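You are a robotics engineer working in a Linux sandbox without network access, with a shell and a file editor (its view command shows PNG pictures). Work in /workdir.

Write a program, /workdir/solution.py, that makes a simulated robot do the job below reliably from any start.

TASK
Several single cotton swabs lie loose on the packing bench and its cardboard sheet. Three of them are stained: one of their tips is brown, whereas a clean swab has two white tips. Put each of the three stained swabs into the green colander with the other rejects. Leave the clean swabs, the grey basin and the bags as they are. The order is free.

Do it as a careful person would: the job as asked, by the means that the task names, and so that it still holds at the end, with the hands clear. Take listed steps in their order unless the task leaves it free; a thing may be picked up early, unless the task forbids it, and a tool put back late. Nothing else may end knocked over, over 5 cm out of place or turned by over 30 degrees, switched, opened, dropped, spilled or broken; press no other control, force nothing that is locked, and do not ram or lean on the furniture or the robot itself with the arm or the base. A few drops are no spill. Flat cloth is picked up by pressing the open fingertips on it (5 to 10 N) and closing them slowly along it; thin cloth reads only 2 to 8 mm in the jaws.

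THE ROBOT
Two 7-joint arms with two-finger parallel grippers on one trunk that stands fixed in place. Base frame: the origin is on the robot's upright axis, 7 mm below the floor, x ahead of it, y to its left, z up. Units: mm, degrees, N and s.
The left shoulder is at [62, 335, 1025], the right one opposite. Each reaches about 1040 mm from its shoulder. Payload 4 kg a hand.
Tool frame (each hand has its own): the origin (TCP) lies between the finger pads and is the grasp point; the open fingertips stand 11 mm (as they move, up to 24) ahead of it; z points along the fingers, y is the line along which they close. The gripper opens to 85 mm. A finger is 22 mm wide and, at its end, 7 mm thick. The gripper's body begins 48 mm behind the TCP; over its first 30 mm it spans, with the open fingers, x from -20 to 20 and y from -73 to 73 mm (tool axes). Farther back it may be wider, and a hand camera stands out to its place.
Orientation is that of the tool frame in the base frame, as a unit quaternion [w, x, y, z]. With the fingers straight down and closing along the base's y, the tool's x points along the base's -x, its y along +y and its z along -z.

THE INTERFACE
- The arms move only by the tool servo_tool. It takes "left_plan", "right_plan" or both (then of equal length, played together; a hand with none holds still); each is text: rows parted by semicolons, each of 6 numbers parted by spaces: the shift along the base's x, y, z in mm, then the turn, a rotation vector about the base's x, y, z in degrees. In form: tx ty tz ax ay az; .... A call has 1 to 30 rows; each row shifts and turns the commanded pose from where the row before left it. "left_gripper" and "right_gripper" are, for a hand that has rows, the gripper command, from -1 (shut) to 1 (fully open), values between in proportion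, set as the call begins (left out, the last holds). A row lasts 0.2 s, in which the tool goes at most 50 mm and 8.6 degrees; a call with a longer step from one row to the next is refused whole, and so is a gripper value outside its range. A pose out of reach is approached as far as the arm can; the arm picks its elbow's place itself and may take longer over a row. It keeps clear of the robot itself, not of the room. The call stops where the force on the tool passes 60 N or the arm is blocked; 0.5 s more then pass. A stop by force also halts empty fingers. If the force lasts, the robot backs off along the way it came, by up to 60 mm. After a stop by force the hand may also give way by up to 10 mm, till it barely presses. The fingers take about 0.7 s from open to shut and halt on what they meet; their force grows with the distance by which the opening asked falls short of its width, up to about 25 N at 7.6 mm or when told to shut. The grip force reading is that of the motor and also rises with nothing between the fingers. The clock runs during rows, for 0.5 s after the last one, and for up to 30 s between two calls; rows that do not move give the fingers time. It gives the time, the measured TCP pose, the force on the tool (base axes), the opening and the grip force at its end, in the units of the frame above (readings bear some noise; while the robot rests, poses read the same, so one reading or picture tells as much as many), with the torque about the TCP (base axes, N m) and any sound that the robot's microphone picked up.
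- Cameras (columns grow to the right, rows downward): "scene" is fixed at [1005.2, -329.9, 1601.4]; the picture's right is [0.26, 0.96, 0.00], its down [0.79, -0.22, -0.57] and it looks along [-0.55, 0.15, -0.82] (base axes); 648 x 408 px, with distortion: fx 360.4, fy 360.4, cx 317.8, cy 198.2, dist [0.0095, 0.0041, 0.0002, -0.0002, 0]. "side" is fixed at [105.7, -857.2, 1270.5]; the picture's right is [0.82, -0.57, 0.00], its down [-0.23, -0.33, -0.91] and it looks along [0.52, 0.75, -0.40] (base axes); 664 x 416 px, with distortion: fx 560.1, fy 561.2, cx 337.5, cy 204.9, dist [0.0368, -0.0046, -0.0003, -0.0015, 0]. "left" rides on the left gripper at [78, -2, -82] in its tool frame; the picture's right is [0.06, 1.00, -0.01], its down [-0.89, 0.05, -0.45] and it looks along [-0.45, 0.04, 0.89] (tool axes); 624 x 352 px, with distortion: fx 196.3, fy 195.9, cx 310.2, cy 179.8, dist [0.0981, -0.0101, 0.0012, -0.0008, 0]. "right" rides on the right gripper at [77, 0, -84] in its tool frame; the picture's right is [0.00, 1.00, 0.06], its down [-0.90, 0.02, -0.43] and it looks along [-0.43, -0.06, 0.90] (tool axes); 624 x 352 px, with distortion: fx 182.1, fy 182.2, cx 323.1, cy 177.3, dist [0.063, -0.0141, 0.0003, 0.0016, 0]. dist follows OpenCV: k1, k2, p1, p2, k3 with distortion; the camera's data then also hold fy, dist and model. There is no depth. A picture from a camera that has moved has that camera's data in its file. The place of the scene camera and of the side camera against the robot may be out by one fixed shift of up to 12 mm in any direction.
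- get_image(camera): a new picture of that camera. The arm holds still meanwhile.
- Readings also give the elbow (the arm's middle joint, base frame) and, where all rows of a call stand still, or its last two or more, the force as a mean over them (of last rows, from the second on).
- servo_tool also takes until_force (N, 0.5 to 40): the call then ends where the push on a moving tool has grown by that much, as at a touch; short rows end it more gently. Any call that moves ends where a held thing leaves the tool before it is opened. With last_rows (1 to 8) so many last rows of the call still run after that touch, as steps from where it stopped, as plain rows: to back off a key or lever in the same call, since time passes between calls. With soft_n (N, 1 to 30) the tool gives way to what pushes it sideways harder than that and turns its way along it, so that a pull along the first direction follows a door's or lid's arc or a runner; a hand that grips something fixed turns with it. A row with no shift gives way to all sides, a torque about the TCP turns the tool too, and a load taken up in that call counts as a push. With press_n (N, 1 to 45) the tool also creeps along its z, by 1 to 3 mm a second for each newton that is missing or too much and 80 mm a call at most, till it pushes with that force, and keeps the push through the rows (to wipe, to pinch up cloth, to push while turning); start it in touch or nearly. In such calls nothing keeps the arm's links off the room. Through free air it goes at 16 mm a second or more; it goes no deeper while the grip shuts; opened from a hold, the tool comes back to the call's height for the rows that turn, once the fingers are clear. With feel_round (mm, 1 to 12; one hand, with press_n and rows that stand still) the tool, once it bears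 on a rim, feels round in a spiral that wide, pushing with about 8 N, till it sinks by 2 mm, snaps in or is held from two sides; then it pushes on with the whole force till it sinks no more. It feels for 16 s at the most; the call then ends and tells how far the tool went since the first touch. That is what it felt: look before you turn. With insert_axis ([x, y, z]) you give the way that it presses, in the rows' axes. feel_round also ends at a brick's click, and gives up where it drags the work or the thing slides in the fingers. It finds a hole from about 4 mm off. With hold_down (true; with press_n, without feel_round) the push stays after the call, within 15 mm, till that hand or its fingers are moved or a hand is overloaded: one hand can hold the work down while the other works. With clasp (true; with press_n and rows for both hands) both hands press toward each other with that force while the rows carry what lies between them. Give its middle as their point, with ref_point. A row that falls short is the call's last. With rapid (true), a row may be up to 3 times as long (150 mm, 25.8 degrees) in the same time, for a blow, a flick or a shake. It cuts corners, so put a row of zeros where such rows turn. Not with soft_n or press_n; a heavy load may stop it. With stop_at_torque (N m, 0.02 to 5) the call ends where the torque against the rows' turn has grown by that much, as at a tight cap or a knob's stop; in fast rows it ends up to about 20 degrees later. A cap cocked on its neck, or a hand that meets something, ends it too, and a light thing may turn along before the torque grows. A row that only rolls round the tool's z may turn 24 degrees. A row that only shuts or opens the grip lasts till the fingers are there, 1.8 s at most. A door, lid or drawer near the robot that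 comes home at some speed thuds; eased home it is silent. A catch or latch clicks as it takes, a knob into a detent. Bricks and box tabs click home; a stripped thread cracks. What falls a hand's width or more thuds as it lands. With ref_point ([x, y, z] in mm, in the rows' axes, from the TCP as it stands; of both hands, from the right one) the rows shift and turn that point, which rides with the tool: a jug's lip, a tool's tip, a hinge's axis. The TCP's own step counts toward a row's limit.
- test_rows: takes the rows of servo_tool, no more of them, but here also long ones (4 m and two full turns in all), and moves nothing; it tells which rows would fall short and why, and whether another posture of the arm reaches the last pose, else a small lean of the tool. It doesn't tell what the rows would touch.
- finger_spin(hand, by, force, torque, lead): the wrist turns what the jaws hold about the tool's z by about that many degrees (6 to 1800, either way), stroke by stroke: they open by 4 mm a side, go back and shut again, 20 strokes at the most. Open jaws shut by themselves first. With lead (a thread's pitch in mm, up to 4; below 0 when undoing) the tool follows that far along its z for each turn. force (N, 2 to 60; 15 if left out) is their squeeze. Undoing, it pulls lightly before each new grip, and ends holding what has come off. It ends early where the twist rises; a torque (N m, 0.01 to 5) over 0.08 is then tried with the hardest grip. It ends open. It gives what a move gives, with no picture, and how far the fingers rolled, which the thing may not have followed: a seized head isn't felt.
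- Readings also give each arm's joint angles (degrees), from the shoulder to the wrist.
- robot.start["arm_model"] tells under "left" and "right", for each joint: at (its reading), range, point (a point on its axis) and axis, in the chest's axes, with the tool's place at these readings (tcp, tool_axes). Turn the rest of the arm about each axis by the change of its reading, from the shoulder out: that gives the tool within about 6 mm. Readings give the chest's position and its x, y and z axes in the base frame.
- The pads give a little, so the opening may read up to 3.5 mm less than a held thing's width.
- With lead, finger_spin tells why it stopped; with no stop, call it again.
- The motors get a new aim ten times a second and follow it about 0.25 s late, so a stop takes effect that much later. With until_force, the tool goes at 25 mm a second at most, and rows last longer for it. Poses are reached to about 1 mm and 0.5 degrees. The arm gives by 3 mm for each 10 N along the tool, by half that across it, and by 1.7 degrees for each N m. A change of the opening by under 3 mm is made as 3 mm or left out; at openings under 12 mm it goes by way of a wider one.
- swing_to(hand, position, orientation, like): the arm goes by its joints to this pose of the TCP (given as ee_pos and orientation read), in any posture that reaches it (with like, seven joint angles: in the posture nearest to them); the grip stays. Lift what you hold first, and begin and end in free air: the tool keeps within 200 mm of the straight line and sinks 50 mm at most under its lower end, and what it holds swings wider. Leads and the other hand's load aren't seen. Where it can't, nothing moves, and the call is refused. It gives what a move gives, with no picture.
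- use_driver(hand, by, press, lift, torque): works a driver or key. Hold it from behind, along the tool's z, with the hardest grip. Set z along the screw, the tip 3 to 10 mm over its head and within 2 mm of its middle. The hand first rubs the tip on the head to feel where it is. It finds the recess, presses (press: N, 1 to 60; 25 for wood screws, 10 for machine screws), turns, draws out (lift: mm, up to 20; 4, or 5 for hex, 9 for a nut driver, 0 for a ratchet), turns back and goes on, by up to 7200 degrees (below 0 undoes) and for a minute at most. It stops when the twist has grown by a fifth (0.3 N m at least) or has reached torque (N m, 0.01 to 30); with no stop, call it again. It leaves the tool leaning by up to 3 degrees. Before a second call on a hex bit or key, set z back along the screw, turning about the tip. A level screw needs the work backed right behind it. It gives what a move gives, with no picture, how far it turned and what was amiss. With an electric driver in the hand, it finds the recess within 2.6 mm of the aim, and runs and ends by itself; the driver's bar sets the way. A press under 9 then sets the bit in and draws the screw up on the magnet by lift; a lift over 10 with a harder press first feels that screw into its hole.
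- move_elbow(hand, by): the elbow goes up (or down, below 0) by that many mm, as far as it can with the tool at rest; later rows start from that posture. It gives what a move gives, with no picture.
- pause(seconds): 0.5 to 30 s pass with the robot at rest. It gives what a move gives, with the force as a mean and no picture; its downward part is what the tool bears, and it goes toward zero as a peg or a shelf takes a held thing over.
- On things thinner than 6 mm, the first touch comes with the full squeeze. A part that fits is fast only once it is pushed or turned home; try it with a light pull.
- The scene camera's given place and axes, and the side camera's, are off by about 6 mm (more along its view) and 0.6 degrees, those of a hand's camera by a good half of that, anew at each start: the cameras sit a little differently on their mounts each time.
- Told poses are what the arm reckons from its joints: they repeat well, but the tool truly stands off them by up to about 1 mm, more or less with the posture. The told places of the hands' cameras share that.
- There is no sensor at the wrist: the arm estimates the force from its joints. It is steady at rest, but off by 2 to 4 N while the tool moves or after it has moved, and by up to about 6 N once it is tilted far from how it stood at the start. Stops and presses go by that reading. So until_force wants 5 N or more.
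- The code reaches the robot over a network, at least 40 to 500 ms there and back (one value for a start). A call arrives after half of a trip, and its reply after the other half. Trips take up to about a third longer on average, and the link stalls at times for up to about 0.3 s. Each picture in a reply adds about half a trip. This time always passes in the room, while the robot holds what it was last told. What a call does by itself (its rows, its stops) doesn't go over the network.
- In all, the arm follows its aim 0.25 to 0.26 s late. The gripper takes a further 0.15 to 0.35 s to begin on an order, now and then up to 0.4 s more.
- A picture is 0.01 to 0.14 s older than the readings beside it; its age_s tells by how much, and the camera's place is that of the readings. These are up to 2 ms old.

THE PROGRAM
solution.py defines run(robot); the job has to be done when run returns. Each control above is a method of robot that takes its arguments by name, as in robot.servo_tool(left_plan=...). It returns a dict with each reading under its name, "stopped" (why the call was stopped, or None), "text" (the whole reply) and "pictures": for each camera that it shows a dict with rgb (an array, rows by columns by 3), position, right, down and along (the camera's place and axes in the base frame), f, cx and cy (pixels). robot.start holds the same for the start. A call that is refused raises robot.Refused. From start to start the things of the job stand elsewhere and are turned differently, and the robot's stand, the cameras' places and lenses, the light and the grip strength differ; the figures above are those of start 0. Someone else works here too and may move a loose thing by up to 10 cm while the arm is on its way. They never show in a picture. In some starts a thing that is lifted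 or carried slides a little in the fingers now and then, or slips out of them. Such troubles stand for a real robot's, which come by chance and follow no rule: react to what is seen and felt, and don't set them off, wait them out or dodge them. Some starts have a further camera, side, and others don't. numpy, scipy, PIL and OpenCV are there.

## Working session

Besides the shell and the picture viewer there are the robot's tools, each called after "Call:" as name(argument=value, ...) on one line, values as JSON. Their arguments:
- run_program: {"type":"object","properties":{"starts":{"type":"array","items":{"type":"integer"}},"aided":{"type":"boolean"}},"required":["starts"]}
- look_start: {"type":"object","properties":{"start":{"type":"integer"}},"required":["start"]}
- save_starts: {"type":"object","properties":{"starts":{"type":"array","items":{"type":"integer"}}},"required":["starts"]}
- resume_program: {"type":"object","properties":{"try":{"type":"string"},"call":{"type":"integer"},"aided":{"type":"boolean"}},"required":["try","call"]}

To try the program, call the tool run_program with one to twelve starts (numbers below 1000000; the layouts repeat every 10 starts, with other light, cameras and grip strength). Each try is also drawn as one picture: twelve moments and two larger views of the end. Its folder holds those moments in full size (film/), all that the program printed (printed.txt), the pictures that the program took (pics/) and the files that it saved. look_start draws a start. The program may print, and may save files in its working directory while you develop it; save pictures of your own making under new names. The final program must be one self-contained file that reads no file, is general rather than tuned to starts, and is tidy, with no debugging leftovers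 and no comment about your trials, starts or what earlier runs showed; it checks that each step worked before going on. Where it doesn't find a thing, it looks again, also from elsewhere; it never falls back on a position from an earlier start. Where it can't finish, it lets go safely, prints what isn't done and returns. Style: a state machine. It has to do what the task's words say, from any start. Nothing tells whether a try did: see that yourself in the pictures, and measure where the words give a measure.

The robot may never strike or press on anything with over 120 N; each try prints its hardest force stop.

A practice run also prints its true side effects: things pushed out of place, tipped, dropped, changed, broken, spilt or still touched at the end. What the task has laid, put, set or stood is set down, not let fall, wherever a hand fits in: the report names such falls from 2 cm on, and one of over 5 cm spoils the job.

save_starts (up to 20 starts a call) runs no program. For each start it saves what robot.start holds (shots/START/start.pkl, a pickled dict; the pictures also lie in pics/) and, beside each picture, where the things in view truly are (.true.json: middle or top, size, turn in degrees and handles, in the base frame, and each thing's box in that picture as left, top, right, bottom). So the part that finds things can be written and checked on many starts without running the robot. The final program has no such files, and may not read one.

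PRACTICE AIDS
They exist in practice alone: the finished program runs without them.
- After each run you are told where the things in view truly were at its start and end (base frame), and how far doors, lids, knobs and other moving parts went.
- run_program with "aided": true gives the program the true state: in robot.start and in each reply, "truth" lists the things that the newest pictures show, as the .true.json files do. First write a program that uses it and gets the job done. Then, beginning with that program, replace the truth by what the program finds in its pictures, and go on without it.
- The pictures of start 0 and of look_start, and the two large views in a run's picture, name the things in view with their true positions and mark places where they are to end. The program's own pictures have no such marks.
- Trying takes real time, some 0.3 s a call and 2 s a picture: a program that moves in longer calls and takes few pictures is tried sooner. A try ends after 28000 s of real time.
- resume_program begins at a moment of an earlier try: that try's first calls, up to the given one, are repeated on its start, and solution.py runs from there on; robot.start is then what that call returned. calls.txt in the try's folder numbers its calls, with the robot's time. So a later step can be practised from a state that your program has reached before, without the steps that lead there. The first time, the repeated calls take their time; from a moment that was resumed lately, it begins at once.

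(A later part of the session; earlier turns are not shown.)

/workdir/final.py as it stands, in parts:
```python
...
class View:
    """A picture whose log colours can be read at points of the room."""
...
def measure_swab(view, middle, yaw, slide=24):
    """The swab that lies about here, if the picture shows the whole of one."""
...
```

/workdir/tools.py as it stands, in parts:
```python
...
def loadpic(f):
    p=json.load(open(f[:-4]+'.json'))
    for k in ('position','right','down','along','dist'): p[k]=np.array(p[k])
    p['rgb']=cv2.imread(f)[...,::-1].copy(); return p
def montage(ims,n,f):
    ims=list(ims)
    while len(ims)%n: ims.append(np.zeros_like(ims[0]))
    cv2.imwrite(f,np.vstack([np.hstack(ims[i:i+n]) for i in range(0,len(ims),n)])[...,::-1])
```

Call:
run_program(starts=[2310,2421,2532,2643,2754,2866,2977,3088,3199,3303])

```text
start 2310: the program ran to its end; ended at 166 s after 77 calls; force stops 0; side effects: none; picture: runs/013_start2310/film.png
truly, at the start (base frame, mm): stained swab middle [803.0, -355.0, 729.0], turned -155.0 degrees; colander middle [407.0, -33.0, 758.0], turned -47.0 degrees; stained swab middle [810.0, -280.0, 729.0], turned 23.0 degrees; stained swab middle [658.0, -341.0, 729.0], turned 59.0 degrees; cotton swab middle [559.0, -31.0, 783.0], turned -154.0 degrees; cotton swab middle [535.0, -62.0, 786.0], turned -79.0 degrees; cotton swab middle [617.0, -32.0, 785.0], turned -161.0 degrees; cotton swab middle [586.0, -28.0, 778.0], turned 36.0 degrees; cotton swab middle [565.0, -50.0, 779.0], turned -38.0 degrees; cotton swab middle [580.0, -14.0, 775.0], turned -161.0 degrees; cotton swab middle [580.0, -56.0, 781.0], turned -13.0 degrees; cotton swab middle [577.0, -62.0, 782.0], turned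 -9.0 degrees; cotton swab middle [576.0, -21.0, 774.0], turned -166.0 degrees; one-tipped swab middle [571.0, -85.0, 784.0], turned -20.0 degrees; cotton swab middle [575.0, -34.0, 775.0], turned -154.0 degrees; cotton swab middle [602.0, -40.0, 780.0], turned 51.0 degrees
truly, at the end (base frame, mm): stained swab middle [406.0, -29.0, 775.0], turned -139.0 degrees; colander middle [407.0, -33.0, 758.0], turned -47.0 degrees; stained swab middle [413.0, -39.0, 774.0], turned 33.0 degrees; stained swab middle [411.0, -35.0, 773.0], turned 34.0 degrees; cotton swab middle [560.0, -140.0, 782.0], turned -23.0 degrees; cotton swab middle [561.0, -113.0, 784.0], turned 151.0 degrees; cotton swab middle [470.0, -154.0, 750.0], turned -29.0 degrees; cotton swab middle [467.0, -160.0, 749.0], turned -29.0 degrees; cotton swab middle [471.0, -150.0, 750.0], turned -29.0 degrees; cotton swab middle [555.0, -110.0, 780.0], turned -15.0 degrees; cotton swab middle [474.0, -144.0, 749.0], turned -29.0 degrees; cotton swab middle [574.0, -127.0, 784.0], turned -34.0 degrees; cotton swab middle [468.0, -156.0, 746.0], turned -29.0 degrees; cotton swab middle [465.0, -161.0, 745.0], turned -29.0 degrees; cotton swab middle [576.0, -114.0, 786.0], turned 139.0 degrees; cotton swab middle [535.0, -62.0, 786.0], turned -79.0 degrees
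truly, parts that move: packing scale tare button slides from 0 (shut) to 2 (open) mm: -0 at the start, -0 to -0 on the way, -0 at the end
Done: the stained swabs are in the colander, and none is left on the bench.

start 2421: the program ran to its end; ended at 176 s after 77 calls; force stops 0; side effects: none; picture: runs/013_start2421/film.png
truly, at the start (base frame, mm): stained swab middle [805.0, -423.0, 715.0], turned -163.0 degrees; colander middle [370.0, 21.0, 744.0], turned -49.0 degrees; stained swab middle [756.0, -242.0, 715.0], turned 21.0 degrees; stained swab middle [562.0, -301.0, 715.0], turned 77.0 degrees; lopsided swab middle [379.0, 12.0, 754.0], turned 128.0 degrees; lopsided swab middle [381.0, 28.0, 755.0], turned 95.0 degrees; one-tipped swab middle [408.0, 23.0, 755.0], turned 74.0 degrees; lopsided swab middle [404.0, 21.0, 755.0], turned 62.0 degrees; lopsided swab middle [368.0, 42.0, 757.0], turned 78.0 degrees; lopsided swab middle [366.0, 5.0, 752.0], turned 72.0 degrees; lopsided swab middle [375.0, 15.0, 753.0], turned -36.0 degrees; lopsided swab middle [390.0, 42.0, 755.0], turned -13.0 degrees; lopsided swab middle [394.0, 34.0, 753.0], turned 109.0 degrees; lopsided swab middle [359.0, 37.0, 753.0], turned 118.0 degrees; lopsided swab middle [403.0, 16.0, 750.0], turned 98.0 degrees; lopsided swab middle [338.0, 17.0, 751.0], turned -64.0 degrees
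truly, at the end (base frame, mm): stained swab middle [366.0, 21.0, 760.0], turned -162.0 degrees; colander middle [370.0, 21.0, 744.0], turned -49.0 degrees; stained swab middle [377.0, 17.0, 760.0], turned 48.0 degrees; stained swab middle [373.0, 19.0, 759.0], turned 47.0 degrees; cotton swab middle [511.0, -91.0, 768.0], turned -26.0 degrees; cotton swab middle [526.0, -79.0, 769.0], turned -36.0 degrees; cotton swab middle [514.0, -65.0, 769.0], turned 148.0 degrees; cotton swab middle [528.0, -66.0, 772.0], turned 137.0 degrees; cotton swab middle [508.0, -61.0, 766.0], turned -18.0 degrees; cotton swab middle [528.0, -57.0, 771.0], turned 133.0 degrees; cotton swab middle [523.0, -44.0, 773.0], turned -14.0 degrees; cotton swab middle [512.0, -75.0, 756.0], turned -36.0 degrees; cotton swab middle [518.0, -41.0, 773.0], turned -3.0 degrees; cotton swab middle [529.0, -66.0, 763.0], turned -30.0 degrees; cotton swab middle [507.0, -77.0, 753.0], turned -56.0 degrees; cotton swab middle [554.0, -84.0, 766.0], turned -5.0 degrees
truly, parts that move: packing scale tare button slides from 0 (shut) to 2 (open) mm: -0 at the start, -0 to -0 on the way, -0 at the end
Done: the stained swabs are in the colander, and none is left on the bench.

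start 2532: the program ran to its end; ended at 161 s after 78 calls; force stops 0; side effects: none; picture: runs/013_start2532/film.png
truly, at the start (base frame, mm): stained swab middle [814.0, -486.0, 717.0], turned -1.0 degrees; colander middle [356.0, 11.0, 746.0], turned -49.0 degrees; stained swab middle [751.0, -248.0, 717.0], turned 21.0 degrees; stained swab middle [572.0, -314.0, 717.0], turned 64.0 degrees; lopsided swab middle [354.0, 32.0, 759.0], turned 77.0 degrees; lopsided swab middle [367.0, 18.0, 758.0], turned 96.0 degrees; lopsided swab middle [376.0, 31.0, 758.0], turned -13.0 degrees; lopsided swab middle [391.0, 11.0, 758.0], turned 62.0 degrees; one-tipped swab middle [394.0, 13.0, 758.0], turned 74.0 degrees; lopsided swab middle [380.0, 23.0, 756.0], turned 110.0 degrees; lopsided swab middle [365.0, 1.0, 756.0], turned 131.0 degrees; lopsided swab middle [344.0, 27.0, 756.0], turned 119.0 degrees; lopsided swab middle [389.0, 6.0, 752.0], turned 98.0 degrees; lopsided swab middle [361.0, 5.0, 755.0], turned -35.0 degrees; lopsided swab middle [352.0, -6.0, 754.0], turned 73.0 degrees; one-tipped swab middle [355.0, 34.0, 749.0], turned 19.0 degrees
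truly, at the end (base frame, mm): stained swab middle [354.0, 12.0, 762.0], turned 20.0 degrees; colander middle [356.0, 11.0, 746.0], turned -49.0 degrees; stained swab middle [362.0, 6.0, 763.0], turned 51.0 degrees; stained swab middle [359.0, 9.0, 761.0], turned 51.0 degrees; cotton swab middle [505.0, -101.0, 770.0], turned -25.0 degrees; cotton swab middle [520.0, -88.0, 772.0], turned -36.0 degrees; cotton swab middle [508.0, -74.0, 772.0], turned 149.0 degrees; cotton swab middle [522.0, -76.0, 774.0], turned 138.0 degrees; cotton swab middle [502.0, -71.0, 768.0], turned -17.0 degrees; cotton swab middle [522.0, -67.0, 773.0], turned 134.0 degrees; cotton swab middle [517.0, -54.0, 776.0], turned -14.0 degrees; cotton swab middle [511.0, -50.0, 775.0], turned -1.0 degrees; cotton swab middle [506.0, -85.0, 758.0], turned -36.0 degrees; cotton swab middle [522.0, -76.0, 765.0], turned -30.0 degrees; cotton swab middle [501.0, -87.0, 755.0], turned -56.0 degrees; cotton swab middle [548.0, -93.0, 768.0], turned -4.0 degrees
truly, parts that move: packing scale tare button slides from 0 (shut) to 2 (open) mm: -0 at the start, -0 to -0 on the way, -0 at the end
Done: the stained swabs are in the colander, and none is left on the bench.

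start 2643: the program ran to its end; ended at 186 s after 78 calls; force stops 0; side effects: none; picture: runs/013_start2643/film.png
truly, at the start (base frame, mm): stained swab middle [912.0, -358.0, 723.0], turned -10.0 degrees; colander middle [414.0, 19.0, 752.0], turned -50.0 degrees; stained swab middle [804.0, -249.0, 723.0], turned 20.0 degrees; stained swab middle [623.0, -308.0, 723.0], turned 50.0 degrees; lopsided swab middle [413.0, 40.0, 765.0], turned 76.0 degrees; lopsided swab middle [434.0, 39.0, 764.0], turned -14.0 degrees; lopsided swab middle [449.0, 18.0, 764.0], turned 61.0 degrees; lopsided swab middle [426.0, 25.0, 764.0], turned 94.0 degrees; lopsided swab middle [439.0, 31.0, 762.0], turned 109.0 degrees; one-tipped swab middle [453.0, 20.0, 764.0], turned 73.0 degrees; cotton swab middle [541.0, -17.0, 780.0], turned -82.0 degrees; lopsided swab middle [423.0, 9.0, 762.0], turned 129.0 degrees; lopsided swab middle [403.0, 35.0, 762.0], turned 118.0 degrees; lopsided swab middle [447.0, 13.0, 758.0], turned 97.0 degrees; lopsided swab middle [422.0, 37.0, 757.0], turned 44.0 degrees; lopsided swab middle [419.0, 12.0, 761.0], turned -36.0 degrees
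truly, at the end (base frame, mm): stained swab middle [414.0, 20.0, 768.0], turned 48.0 degrees; colander middle [414.0, 19.0, 752.0], turned -50.0 degrees; stained swab middle [424.0, 11.0, 769.0], turned 41.0 degrees; stained swab middle [416.0, 16.0, 767.0], turned 47.0 degrees; cotton swab middle [562.0, -96.0, 776.0], turned -27.0 degrees; cotton swab middle [468.0, -111.0, 743.0], turned -32.0 degrees; cotton swab middle [471.0, -106.0, 744.0], turned -32.0 degrees; cotton swab middle [473.0, -101.0, 744.0], turned -32.0 degrees; cotton swab middle [465.0, -112.0, 739.0], turned -32.0 degrees; cotton swab middle [469.0, -108.0, 740.0], turned -32.0 degrees; cotton swab middle [462.0, -118.0, 737.0], turned -32.0 degrees; cotton swab middle [476.0, -96.0, 743.0], turned -32.0 degrees; cotton swab middle [472.0, -103.0, 740.0], turned -32.0 degrees; cotton swab middle [458.0, -124.0, 734.0], turned -32.0 degrees; cotton swab middle [564.0, -70.0, 778.0], turned 147.0 degrees; cotton swab middle [576.0, -84.0, 778.0], turned -37.0 degrees
truly, parts that move: packing scale tare button slides from 0 (shut) to 2 (open) mm: -0 at the start, -0 to -0 on the way, -0 at the end
Done: the stained swabs are in the colander, and none is left on the bench.

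start 2754: the program ran to its end; ended at 154 s after 77 calls; force stops 0; side effects: none; picture: runs/013_start2754/film.png
truly, at the start (base frame, mm): stained swab middle [793.0, -511.0, 729.0], turned 144.0 degrees; colander middle [400.0, 34.0, 757.0], turned -49.0 degrees; stained swab middle [792.0, -230.0, 729.0], turned 21.0 degrees; stained swab middle [633.0, -314.0, 729.0], turned 82.0 degrees; lopsided swab middle [398.0, 55.0, 771.0], turned 77.0 degrees; lopsided swab middle [411.0, 40.0, 769.0], turned 95.0 degrees; lopsided swab middle [408.0, 24.0, 767.0], turned 130.0 degrees; lopsided swab middle [388.0, 50.0, 767.0], turned 118.0 degrees; lopsided swab middle [395.0, 17.0, 765.0], turned 72.0 degrees; lopsided swab middle [363.0, 23.0, 763.0], turned 109.0 degrees; lopsided swab middle [368.0, 29.0, 765.0], turned -64.0 degrees; lopsided swab middle [420.0, 54.0, 769.0], turned -14.0 degrees; lopsided swab middle [405.0, 28.0, 767.0], turned -35.0 degrees; one-tipped swab middle [378.0, 53.0, 764.0], turned 52.0 degrees; lopsided swab middle [434.0, 33.0, 769.0], turned 62.0 degrees; one-tipped swab middle [438.0, 35.0, 769.0], turned 73.0 degrees
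truly, at the end (base frame, mm): stained swab middle [399.0, 35.0, 774.0], turned -133.0 degrees; colander middle [400.0, 34.0, 757.0], turned -49.0 degrees; stained swab middle [406.0, 30.0, 774.0], turned 47.0 degrees; stained swab middle [401.0, 30.0, 773.0], turned 47.0 degrees; cotton swab middle [548.0, -80.0, 781.0], turned -26.0 degrees; cotton swab middle [454.0, -95.0, 748.0], turned -31.0 degrees; cotton swab middle [457.0, -90.0, 749.0], turned -31.0 degrees; cotton swab middle [459.0, -86.0, 749.0], turned -31.0 degrees; cotton swab middle [452.0, -97.0, 744.0], turned -31.0 degrees; cotton swab middle [563.0, -67.0, 783.0], turned -36.0 degrees; cotton swab middle [448.0, -102.0, 742.0], turned -31.0 degrees; cotton swab middle [456.0, -92.0, 745.0], turned -31.0 degrees; cotton swab middle [551.0, -53.0, 783.0], turned 148.0 degrees; cotton swab middle [445.0, -108.0, 739.0], turned -31.0 degrees; cotton swab middle [462.0, -80.0, 748.0], turned -31.0 degrees; cotton swab middle [458.0, -88.0, 745.0], turned -31.0 degrees
truly, parts that move: packing scale tare button slides from 0 (shut) to 2 (open) mm: -0 at the start, -0 to -0 on the way, -0 at the end
Done: the stained swabs are in the colander, and none is left on the bench.

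start 2866: the program ran to its end; ended at 166 s after 77 calls; force stops 0; side effects: none; picture: runs/013_start2866/film.png
truly, at the start (base frame, mm): stained swab middle [736.0, -406.0, 731.0], turned 83.0 degrees; colander middle [372.0, 43.0, 759.0], turned -52.0 degrees; stained swab middle [754.0, -236.0, 731.0], turned 18.0 degrees; stained swab middle [580.0, -290.0, 731.0], turned 52.0 degrees; lopsided swab middle [380.0, 32.0, 769.0], turned 128.0 degrees; lopsided swab middle [384.0, 49.0, 771.0], turned 93.0 degrees; lopsided swab middle [371.0, 64.0, 773.0], turned 74.0 degrees; one-tipped swab middle [410.0, 43.0, 772.0], turned 71.0 degrees; lopsided swab middle [407.0, 41.0, 771.0], turned 59.0 degrees; lopsided swab middle [367.0, 26.0, 767.0], turned 70.0 degrees; lopsided swab middle [393.0, 62.0, 771.0], turned -16.0 degrees; lopsided swab middle [377.0, 36.0, 769.0], turned -38.0 degrees; lopsided swab middle [397.0, 54.0, 770.0], turned 107.0 degrees; lopsided swab middle [361.0, 59.0, 769.0], turned 116.0 degrees; lopsided swab middle [405.0, 36.0, 766.0], turned 95.0 degrees; lopsided swab middle [340.0, 40.0, 767.0], turned -66.0 degrees
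truly, at the end (base frame, mm): stained swab middle [371.0, 44.0, 776.0], turned -159.0 degrees; colander middle [372.0, 43.0, 759.0], turned -52.0 degrees; stained swab middle [379.0, 39.0, 776.0], turned 51.0 degrees; stained swab middle [375.0, 42.0, 775.0], turned 50.0 degrees; cotton swab middle [516.0, -76.0, 783.0], turned -28.0 degrees; cotton swab middle [531.0, -64.0, 785.0], turned -39.0 degrees; cotton swab middle [520.0, -50.0, 785.0], turned 146.0 degrees; cotton swab middle [534.0, -52.0, 787.0], turned 135.0 degrees; cotton swab middle [514.0, -46.0, 782.0], turned -20.0 degrees; cotton swab middle [517.0, -60.0, 771.0], turned -39.0 degrees; cotton swab middle [534.0, -43.0, 787.0], turned 131.0 degrees; cotton swab middle [422.0, -88.0, 751.0], turned -34.0 degrees; cotton swab middle [512.0, -62.0, 768.0], turned -59.0 degrees; cotton swab middle [425.0, -83.0, 751.0], turned -34.0 degrees; cotton swab middle [559.0, -70.0, 782.0], turned -7.0 degrees; cotton swab middle [534.0, -52.0, 779.0], turned -33.0 degrees
Done: the stained swabs are in the colander, and none is left on the bench.

start 2977: the program ran to its end; ended at 158 s after 76 calls; force stops 0; side effects: none; picture: runs/013_start2977/film.png
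truly, at the start (base frame, mm): stained swab middle [797.0, -279.0, 716.0], turned 31.0 degrees; colander middle [358.0, 97.0, 744.0], turned -40.0 degrees; stained swab middle [790.0, -96.0, 716.0], turned 30.0 degrees; stained swab middle [628.0, -196.0, 716.0], turned 78.0 degrees; cotton swab middle [527.0, 58.0, 774.0], turned -4.0 degrees; cotton swab middle [521.0, 61.0, 774.0], turned 7.0 degrees; cotton swab middle [509.0, 119.0, 769.0], turned -147.0 degrees; one-tipped swab middle [528.0, 66.0, 771.0], turned -13.0 degrees; cotton swab middle [567.0, 125.0, 771.0], turned -154.0 degrees; cotton swab middle [530.0, 90.0, 768.0], turned -2.0 degrees; cotton swab middle [540.0, 83.0, 769.0], turned -4.0 degrees; cotton swab middle [489.0, 85.0, 773.0], turned -71.0 degrees; cotton swab middle [533.0, 97.0, 767.0], turned -6.0 degrees; cotton swab middle [537.0, 85.0, 768.0], turned -1.0 degrees; cotton swab middle [595.0, 98.0, 776.0], turned -42.0 degrees; cotton swab middle [553.0, 115.0, 767.0], turned 59.0 degrees
truly, at the end (base frame, mm): stained swab middle [355.0, 97.0, 761.0], turned 26.0 degrees; colander middle [358.0, 97.0, 744.0], turned -40.0 degrees; stained swab middle [369.0, 91.0, 761.0], turned 50.0 degrees; stained swab middle [360.0, 95.0, 760.0], turned 56.0 degrees; cotton swab middle [523.0, 10.0, 768.0], turned -16.0 degrees; cotton swab middle [434.0, -21.0, 736.0], turned -22.0 degrees; cotton swab middle [427.0, -35.0, 727.0], turned -22.0 degrees; cotton swab middle [429.0, -29.0, 729.0], turned -22.0 degrees; cotton swab middle [436.0, -15.0, 736.0], turned -22.0 degrees; cotton swab middle [432.0, -23.0, 732.0], turned -22.0 degrees; cotton swab middle [437.0, -10.0, 736.0], turned -22.0 degrees; cotton swab middle [435.0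, -17.0, 732.0], turned -22.0 degrees; cotton swab middle [428.0, -31.0, 725.0], turned -22.0 degrees; cotton swab middle [431.0, -25.0, 727.0], turned -22.0 degrees; cotton swab middle [426.0, -34.0, 722.0], turned -22.0 degrees; cotton swab middle [436.0, -13.0, 732.0], turned -22.0 degrees
truly, parts that move: packing scale tare button slides from 0 (shut) to 2 (open) mm: -0 at the start, -0 to -0 on the way, -0 at the end
Done: the stained swabs are in the colander, and none is left on the bench.

start 3088: the program ran to its end; ended at 167 s after 84 calls; force stops 0; side effects: none; picture: runs/013_start3088/film.png
truly, at the start (base frame, mm): stained swab middle [759.0, -354.0, 720.0], turned 84.0 degrees; colander middle [372.0, 58.0, 748.0], turned -42.0 degrees; stained swab middle [794.0, -149.0, 720.0], turned 28.0 degrees; stained swab middle [612.0, -222.0, 720.0], turned 66.0 degrees; lopsided swab middle [382.0, 50.0, 758.0], turned 136.0 degrees; one-tipped swab middle [410.0, 65.0, 761.0], turned 83.0 degrees; lopsided swab middle [369.0, 41.0, 756.0], turned 81.0 degrees; lopsided swab middle [406.0, 63.0, 761.0], turned 69.0 degrees; lopsided swab middle [382.0, 67.0, 759.0], turned 103.0 degrees; lopsided swab middle [377.0, 52.0, 757.0], turned -28.0 degrees; lopsided swab middle [367.0, 79.0, 760.0], turned 85.0 degrees; lopsided swab middle [389.0, 81.0, 760.0], turned -6.0 degrees; one-tipped swab middle [370.0, 18.0, 758.0], turned 4.0 degrees; lopsided swab middle [341.0, 50.0, 755.0], turned -56.0 degrees; lopsided swab middle [395.0, 74.0, 758.0], turned 119.0 degrees; lopsided swab middle [405.0, 58.0, 755.0], turned 106.0 degrees
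truly, at the end (base frame, mm): stained swab middle [370.0, 60.0, 765.0], turned 51.0 degrees; colander middle [372.0, 58.0, 748.0], turned -42.0 degrees; stained swab middle [383.0, 52.0, 764.0], turned 50.0 degrees; stained swab middle [375.0, 57.0, 763.0], turned 54.0 degrees; cotton swab middle [531.0, -32.0, 772.0], turned -19.0 degrees; cotton swab middle [441.0, -60.0, 739.0], turned -24.0 degrees; cotton swab middle [443.0, -55.0, 740.0], turned -24.0 degrees; cotton swab middle [435.0, -68.0, 733.0], turned -24.0 degrees; cotton swab middle [438.0, -62.0, 735.0], turned -24.0 degrees; cotton swab middle [444.0, -50.0, 740.0], turned -24.0 degrees; cotton swab middle [433.0, -75.0, 730.0], turned -24.0 degrees; cotton swab middle [442.0, -57.0, 736.0], turned -24.0 degrees; cotton swab middle [438.0, -64.0, 731.0], turned -24.0 degrees; cotton swab middle [443.0, -52.0, 736.0], turned -24.0 degrees; cotton swab middle [544.0, -18.0, 774.0], turned -29.0 degrees; cotton swab middle [435.0, -71.0, 729.0], turned -24.0 degrees
truly, parts that move: packing scale tare button slides from 0 (shut) to 2 (open) mm: -0 at the start, -0 to -0 on the way, -0 at the end
Done: the stained swabs are in the colander, and none is left on the bench.

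start 3199: the program ran to its end; ended at 164 s after 77 calls; force stops 0; side effects: none; picture: runs/013_start3199/film.png
truly, at the start (base frame, mm): stained swab middle [800.0, -187.0, 726.0], turned 169.0 degrees; colander middle [408.0, 83.0, 755.0], turned -41.0 degrees; stained swab middle [836.0, -117.0, 726.0], turned 29.0 degrees; stained swab middle [700.0, -197.0, 726.0], turned 84.0 degrees; cotton swab middle [539.0, 69.0, 783.0], turned -72.0 degrees; cotton swab middle [559.0, 103.0, 780.0], turned -148.0 degrees; cotton swab middle [567.0, 84.0, 776.0], turned -31.0 degrees; one-tipped swab middle [577.0, 49.0, 781.0], turned -14.0 degrees; cotton swab middle [580.0, 73.0, 779.0], turned -3.0 degrees; cotton swab middle [582.0, 80.0, 778.0], turned -7.0 degrees; cotton swab middle [571.0, 44.0, 784.0], turned 6.0 degrees; cotton swab middle [568.0, 87.0, 773.0], turned -24.0 degrees; cotton swab middle [586.0, 108.0, 775.0], turned 42.0 degrees; cotton swab middle [576.0, 101.0, 772.0], turned -148.0 degrees; cotton swab middle [577.0, 41.0, 785.0], turned -5.0 degrees; cotton swab middle [571.0, 111.0, 771.0], turned -162.0 degrees
truly, at the end (base frame, mm): stained swab middle [406.0, 83.0, 771.0], turned -156.0 degrees; colander middle [408.0, 83.0, 755.0], turned -41.0 degrees; stained swab middle [417.0, 77.0, 771.0], turned 47.0 degrees; stained swab middle [410.0, 80.0, 770.0], turned 52.0 degrees; cotton swab middle [482.0, -36.0, 746.0], turned -23.0 degrees; cotton swab middle [474.0, -51.0, 737.0], turned -22.0 degrees; cotton swab middle [477.0, -44.0, 740.0], turned -23.0 degrees; cotton swab middle [484.0, -30.0, 747.0], turned -23.0 degrees; cotton swab middle [480.0, -38.0, 742.0], turned -23.0 degrees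; cotton swab middle [476.0, -46.0, 735.0], turned -22.0 degrees; cotton swab middle [483.0, -32.0, 743.0], turned -23.0 degrees; cotton swab middle [485.0, -26.0, 747.0], turned -23.0 degrees; cotton swab middle [479.0, -40.0, 738.0], turned -23.0 degrees; cotton swab middle [474.0, -50.0, 732.0], turned -22.0 degrees; cotton swab middle [484.0, -28.0, 743.0], turned -23.0 degrees; cotton swab middle [481.0, -34.0, 739.0], turned -22.0 degrees
Done: the stained swabs are in the colander, and none is left on the bench.

start 3303: the program ran to its end; ended at 158 s after 77 calls; force stops 0; side effects: none; picture: runs/013_start3303/film.png
truly, at the start (base frame, mm): stained swab middle [912.0, -358.0, 723.0], turned -10.0 degrees; colander middle [414.0, 19.0, 752.0], turned -50.0 degrees; stained swab middle [804.0, -249.0, 723.0], turned 20.0 degrees; stained swab middle [623.0, -308.0, 723.0], turned 50.0 degrees; lopsided swab middle [413.0, 40.0, 765.0], turned 76.0 degrees; lopsided swab middle [423.0, 9.0, 762.0], turned 129.0 degrees; lopsided swab middle [426.0, 25.0, 764.0], turned 94.0 degrees; lopsided swab middle [378.0, 8.0, 758.0], turned 109.0 degrees; lopsided swab middle [403.0, 35.0, 762.0], turned 118.0 degrees; lopsided swab middle [410.0, 2.0, 760.0], turned 72.0 degrees; lopsided swab middle [383.0, 15.0, 759.0], turned -65.0 degrees; one-tipped swab middle [393.0, 38.0, 759.0], turned 51.0 degrees; lopsided swab middle [419.0, 12.0, 761.0], turned -36.0 degrees; lopsided swab middle [434.0, 39.0, 764.0], turned -14.0 degrees; one-tipped swab middle [453.0, 20.0, 764.0], turned 73.0 degrees; lopsided swab middle [449.0, 18.0, 764.0], turned 61.0 degrees
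truly, at the end (base frame, mm): stained swab middle [414.0, 21.0, 768.0], turned 50.0 degrees; colander middle [414.0, 19.0, 752.0], turned -50.0 degrees; stained swab middle [429.0, 4.0, 765.0], turned 50.0 degrees; stained swab middle [417.0, 17.0, 767.0], turned 49.0 degrees; cotton swab middle [561.0, -96.0, 776.0], turned -27.0 degrees; cotton swab middle [468.0, -111.0, 743.0], turned -32.0 degrees; cotton swab middle [471.0, -106.0, 744.0], turned -32.0 degrees; cotton swab middle [473.0, -101.0, 744.0], turned -32.0 degrees; cotton swab middle [465.0, -112.0, 739.0], turned -32.0 degrees; cotton swab middle [469.0, -108.0, 740.0], turned -32.0 degrees; cotton swab middle [462.0, -118.0, 737.0], turned -32.0 degrees; cotton swab middle [476.0, -96.0, 743.0], turned -32.0 degrees; cotton swab middle [472.0, -103.0, 740.0], turned -32.0 degrees; cotton swab middle [458.0, -124.0, 734.0], turned -32.0 degrees; cotton swab middle [565.0, -70.0, 778.0], turned 148.0 degrees; cotton swab middle [474.0, -99.0, 740.0], turned -32.0 degrees
truly, parts that move: packing scale tare button slides from 0 (shut) to 2 (open) mm: -0 at the start, -0 to -0 on the way, -0 at the end
Done: the stained swabs are in the colander, and none is left on the bench.
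```

```bash
cd /workdir && cut -c1-110 runs/013_start3088/calls.txt | sed -n 18,72p; ls runs/013_start3088/pics | grep right.png | tr '\n' ' '
```

```text
18 35.7 s servo_tool
19 35.8 s get_image
20 48.7 s servo_tool
21 48.8 s get_image
22 50.7 s servo_tool
23 51.8 s servo_tool
24 57.1 s servo_tool
25 57.2 s get_image
26 58.9 s servo_tool
27 60.4 s servo_tool
28 60.4 s get_image
29 62.8 s servo_tool
30 63.8 s servo_tool
31 69.1 s servo_tool
32 69.2 s get_image
33 70.8 s servo_tool
34 72.2 s servo_tool
35 76.4 s servo_tool
36 76.5 s get_image
37 80.1 s servo_tool
38 80.2 s get_image
39 82.5 s servo_tool
40 84.0 s servo_tool
41 88.3 s servo_tool
42 88.3 s get_image
43 90.0 s servo_tool
44 91.0 s servo_tool
45 93.8 s servo_tool
46 93.9 s get_image
47 95.5 s servo_tool
48 96.9 s servo_tool
49 103.5 s servo_tool
50 104.3 s servo_tool
51 104.4 s get_image
52 108.0 s servo_tool
53 108.1 s get_image
54 110.3 s servo_tool
55 111.9 s servo_tool
56 117.2 s servo_tool
57 117.2 s get_image
58 118.9 s servo_tool
59 119.9 s servo_tool
60 122.7 s servo_tool
61 122.8 s get_image
62 124.5 s servo_tool
63 126.0 s servo_tool
64 132.4 s servo_tool
65 132.5 s get_image
66 136.2 s servo_tool
67 136.2 s get_image
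68 138.3 s servo_tool
69 139.9 s servo_tool
70 140.8 s move_elbow
71 144.5 s servo_tool
72 144.6 s get_image
000_right.png 006_right.png 009_right.png 011_right.png 014_right.png 016_right.png 019_right.png 021_right.png 024_right.png 027_right.png 032_right.png 035_right.png 041_right.png 046_right.png 048_right.png 054_right.png 059_right.png 065_right.png 067_right.png 073_right.png 077_right.png 083_right.png 085_right.png 091_right.png 093_right.png 096_right.png 098_right.png 100_right.png 103_right.png 
```

Call:
run_program(starts=[3415])

```text
start 3415: the simulator could not run this start; take another
```

View /workdir/runs/013_start3088/film.png

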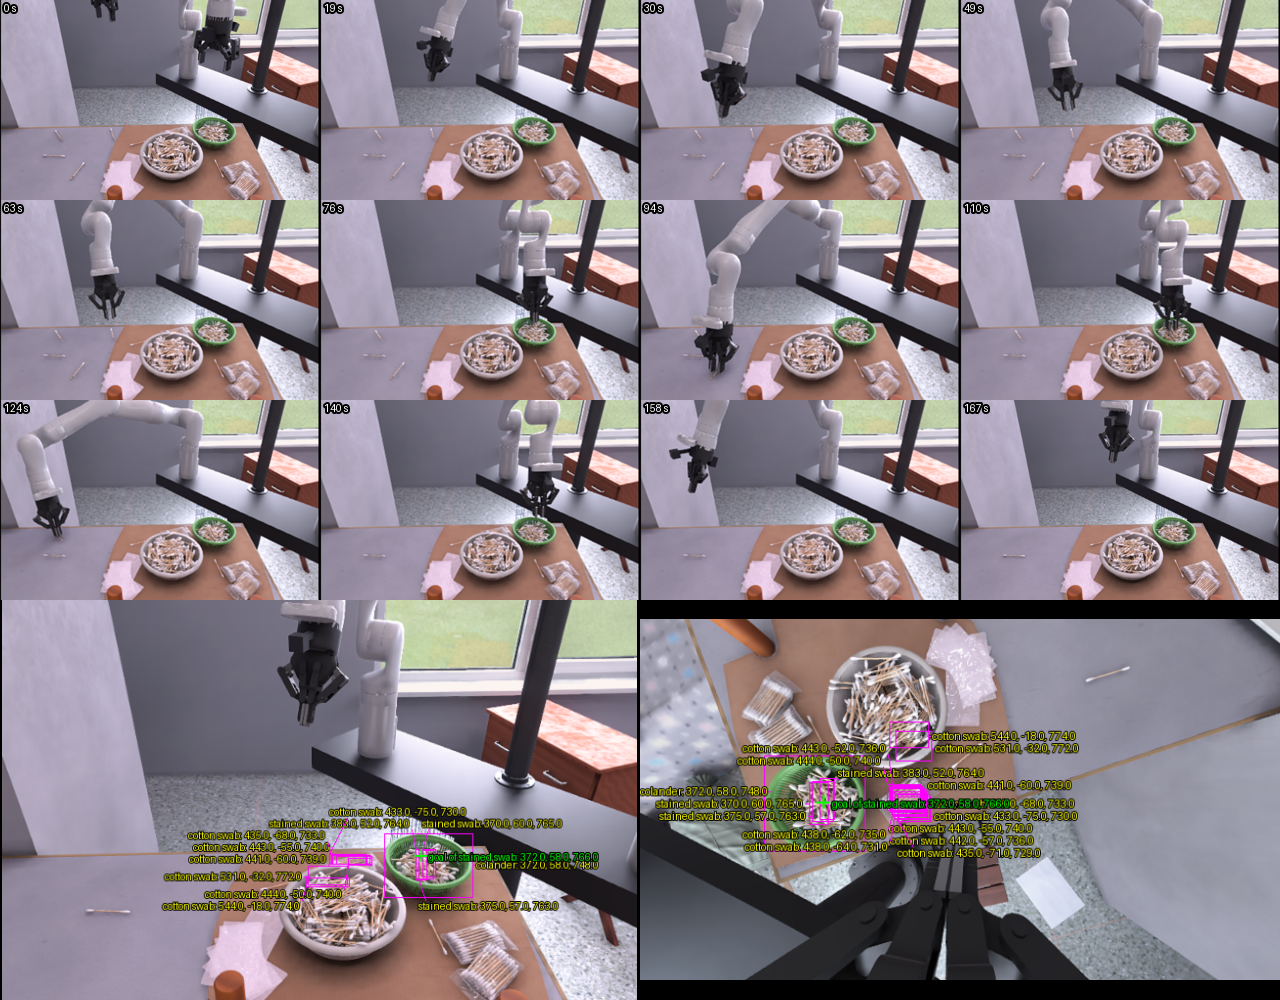

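```bash
cd /workdir && python3 - <<'EOF'
from tools import *
import solution as S
ims=[]
for n in ('027','032','035','041'):
    p=loadpic(f'runs/013_start3088/pics/{n}_right.png'); ims.append(p['rgb'])
    for z in (712,720):
        s=S.measure_swab(S.View(p),np.array([612,-222,z],float),66,slide=10)
        print(n,z,s and (s.middle.round(1),round(s.yaw),s.stained))
montage(ims,2,'m.png')
EOF
cmp final.py solution.py && echo same; grep -c -E "#DEV|open\(|pickle|np\.load" solution.py
```

```text
027 712 (array([ 609.9, -224.3,  712. ]), -115, True)
027 720 (array([ 611.2, -223.8,  720. ]), -115, True)
032 712 None
032 720 None
035 712 (array([ 609.5, -225.2,  712. ]), -116, True)
035 720 (array([ 610.7, -222.5,  720. ]), -115, True)
041 712 (array([ 604.8, -233. ,  712. ]), -115, False)
041 720 None
same
0
```

View /workdir/m.png

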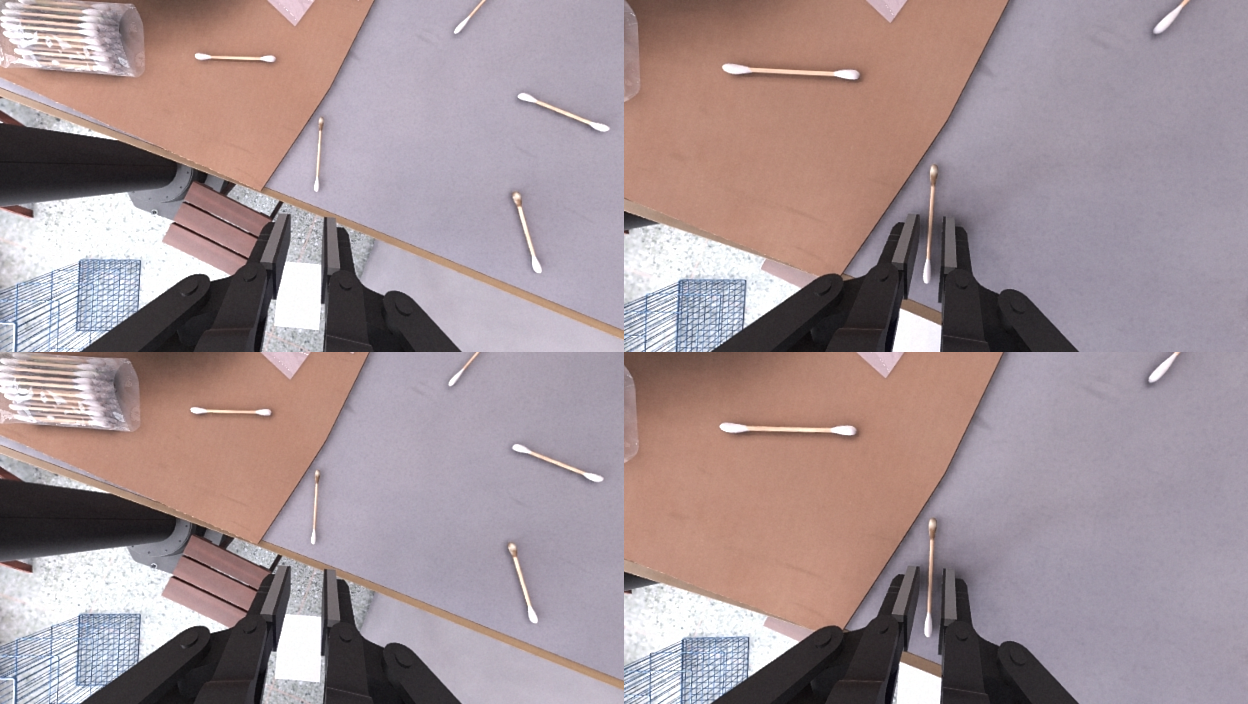

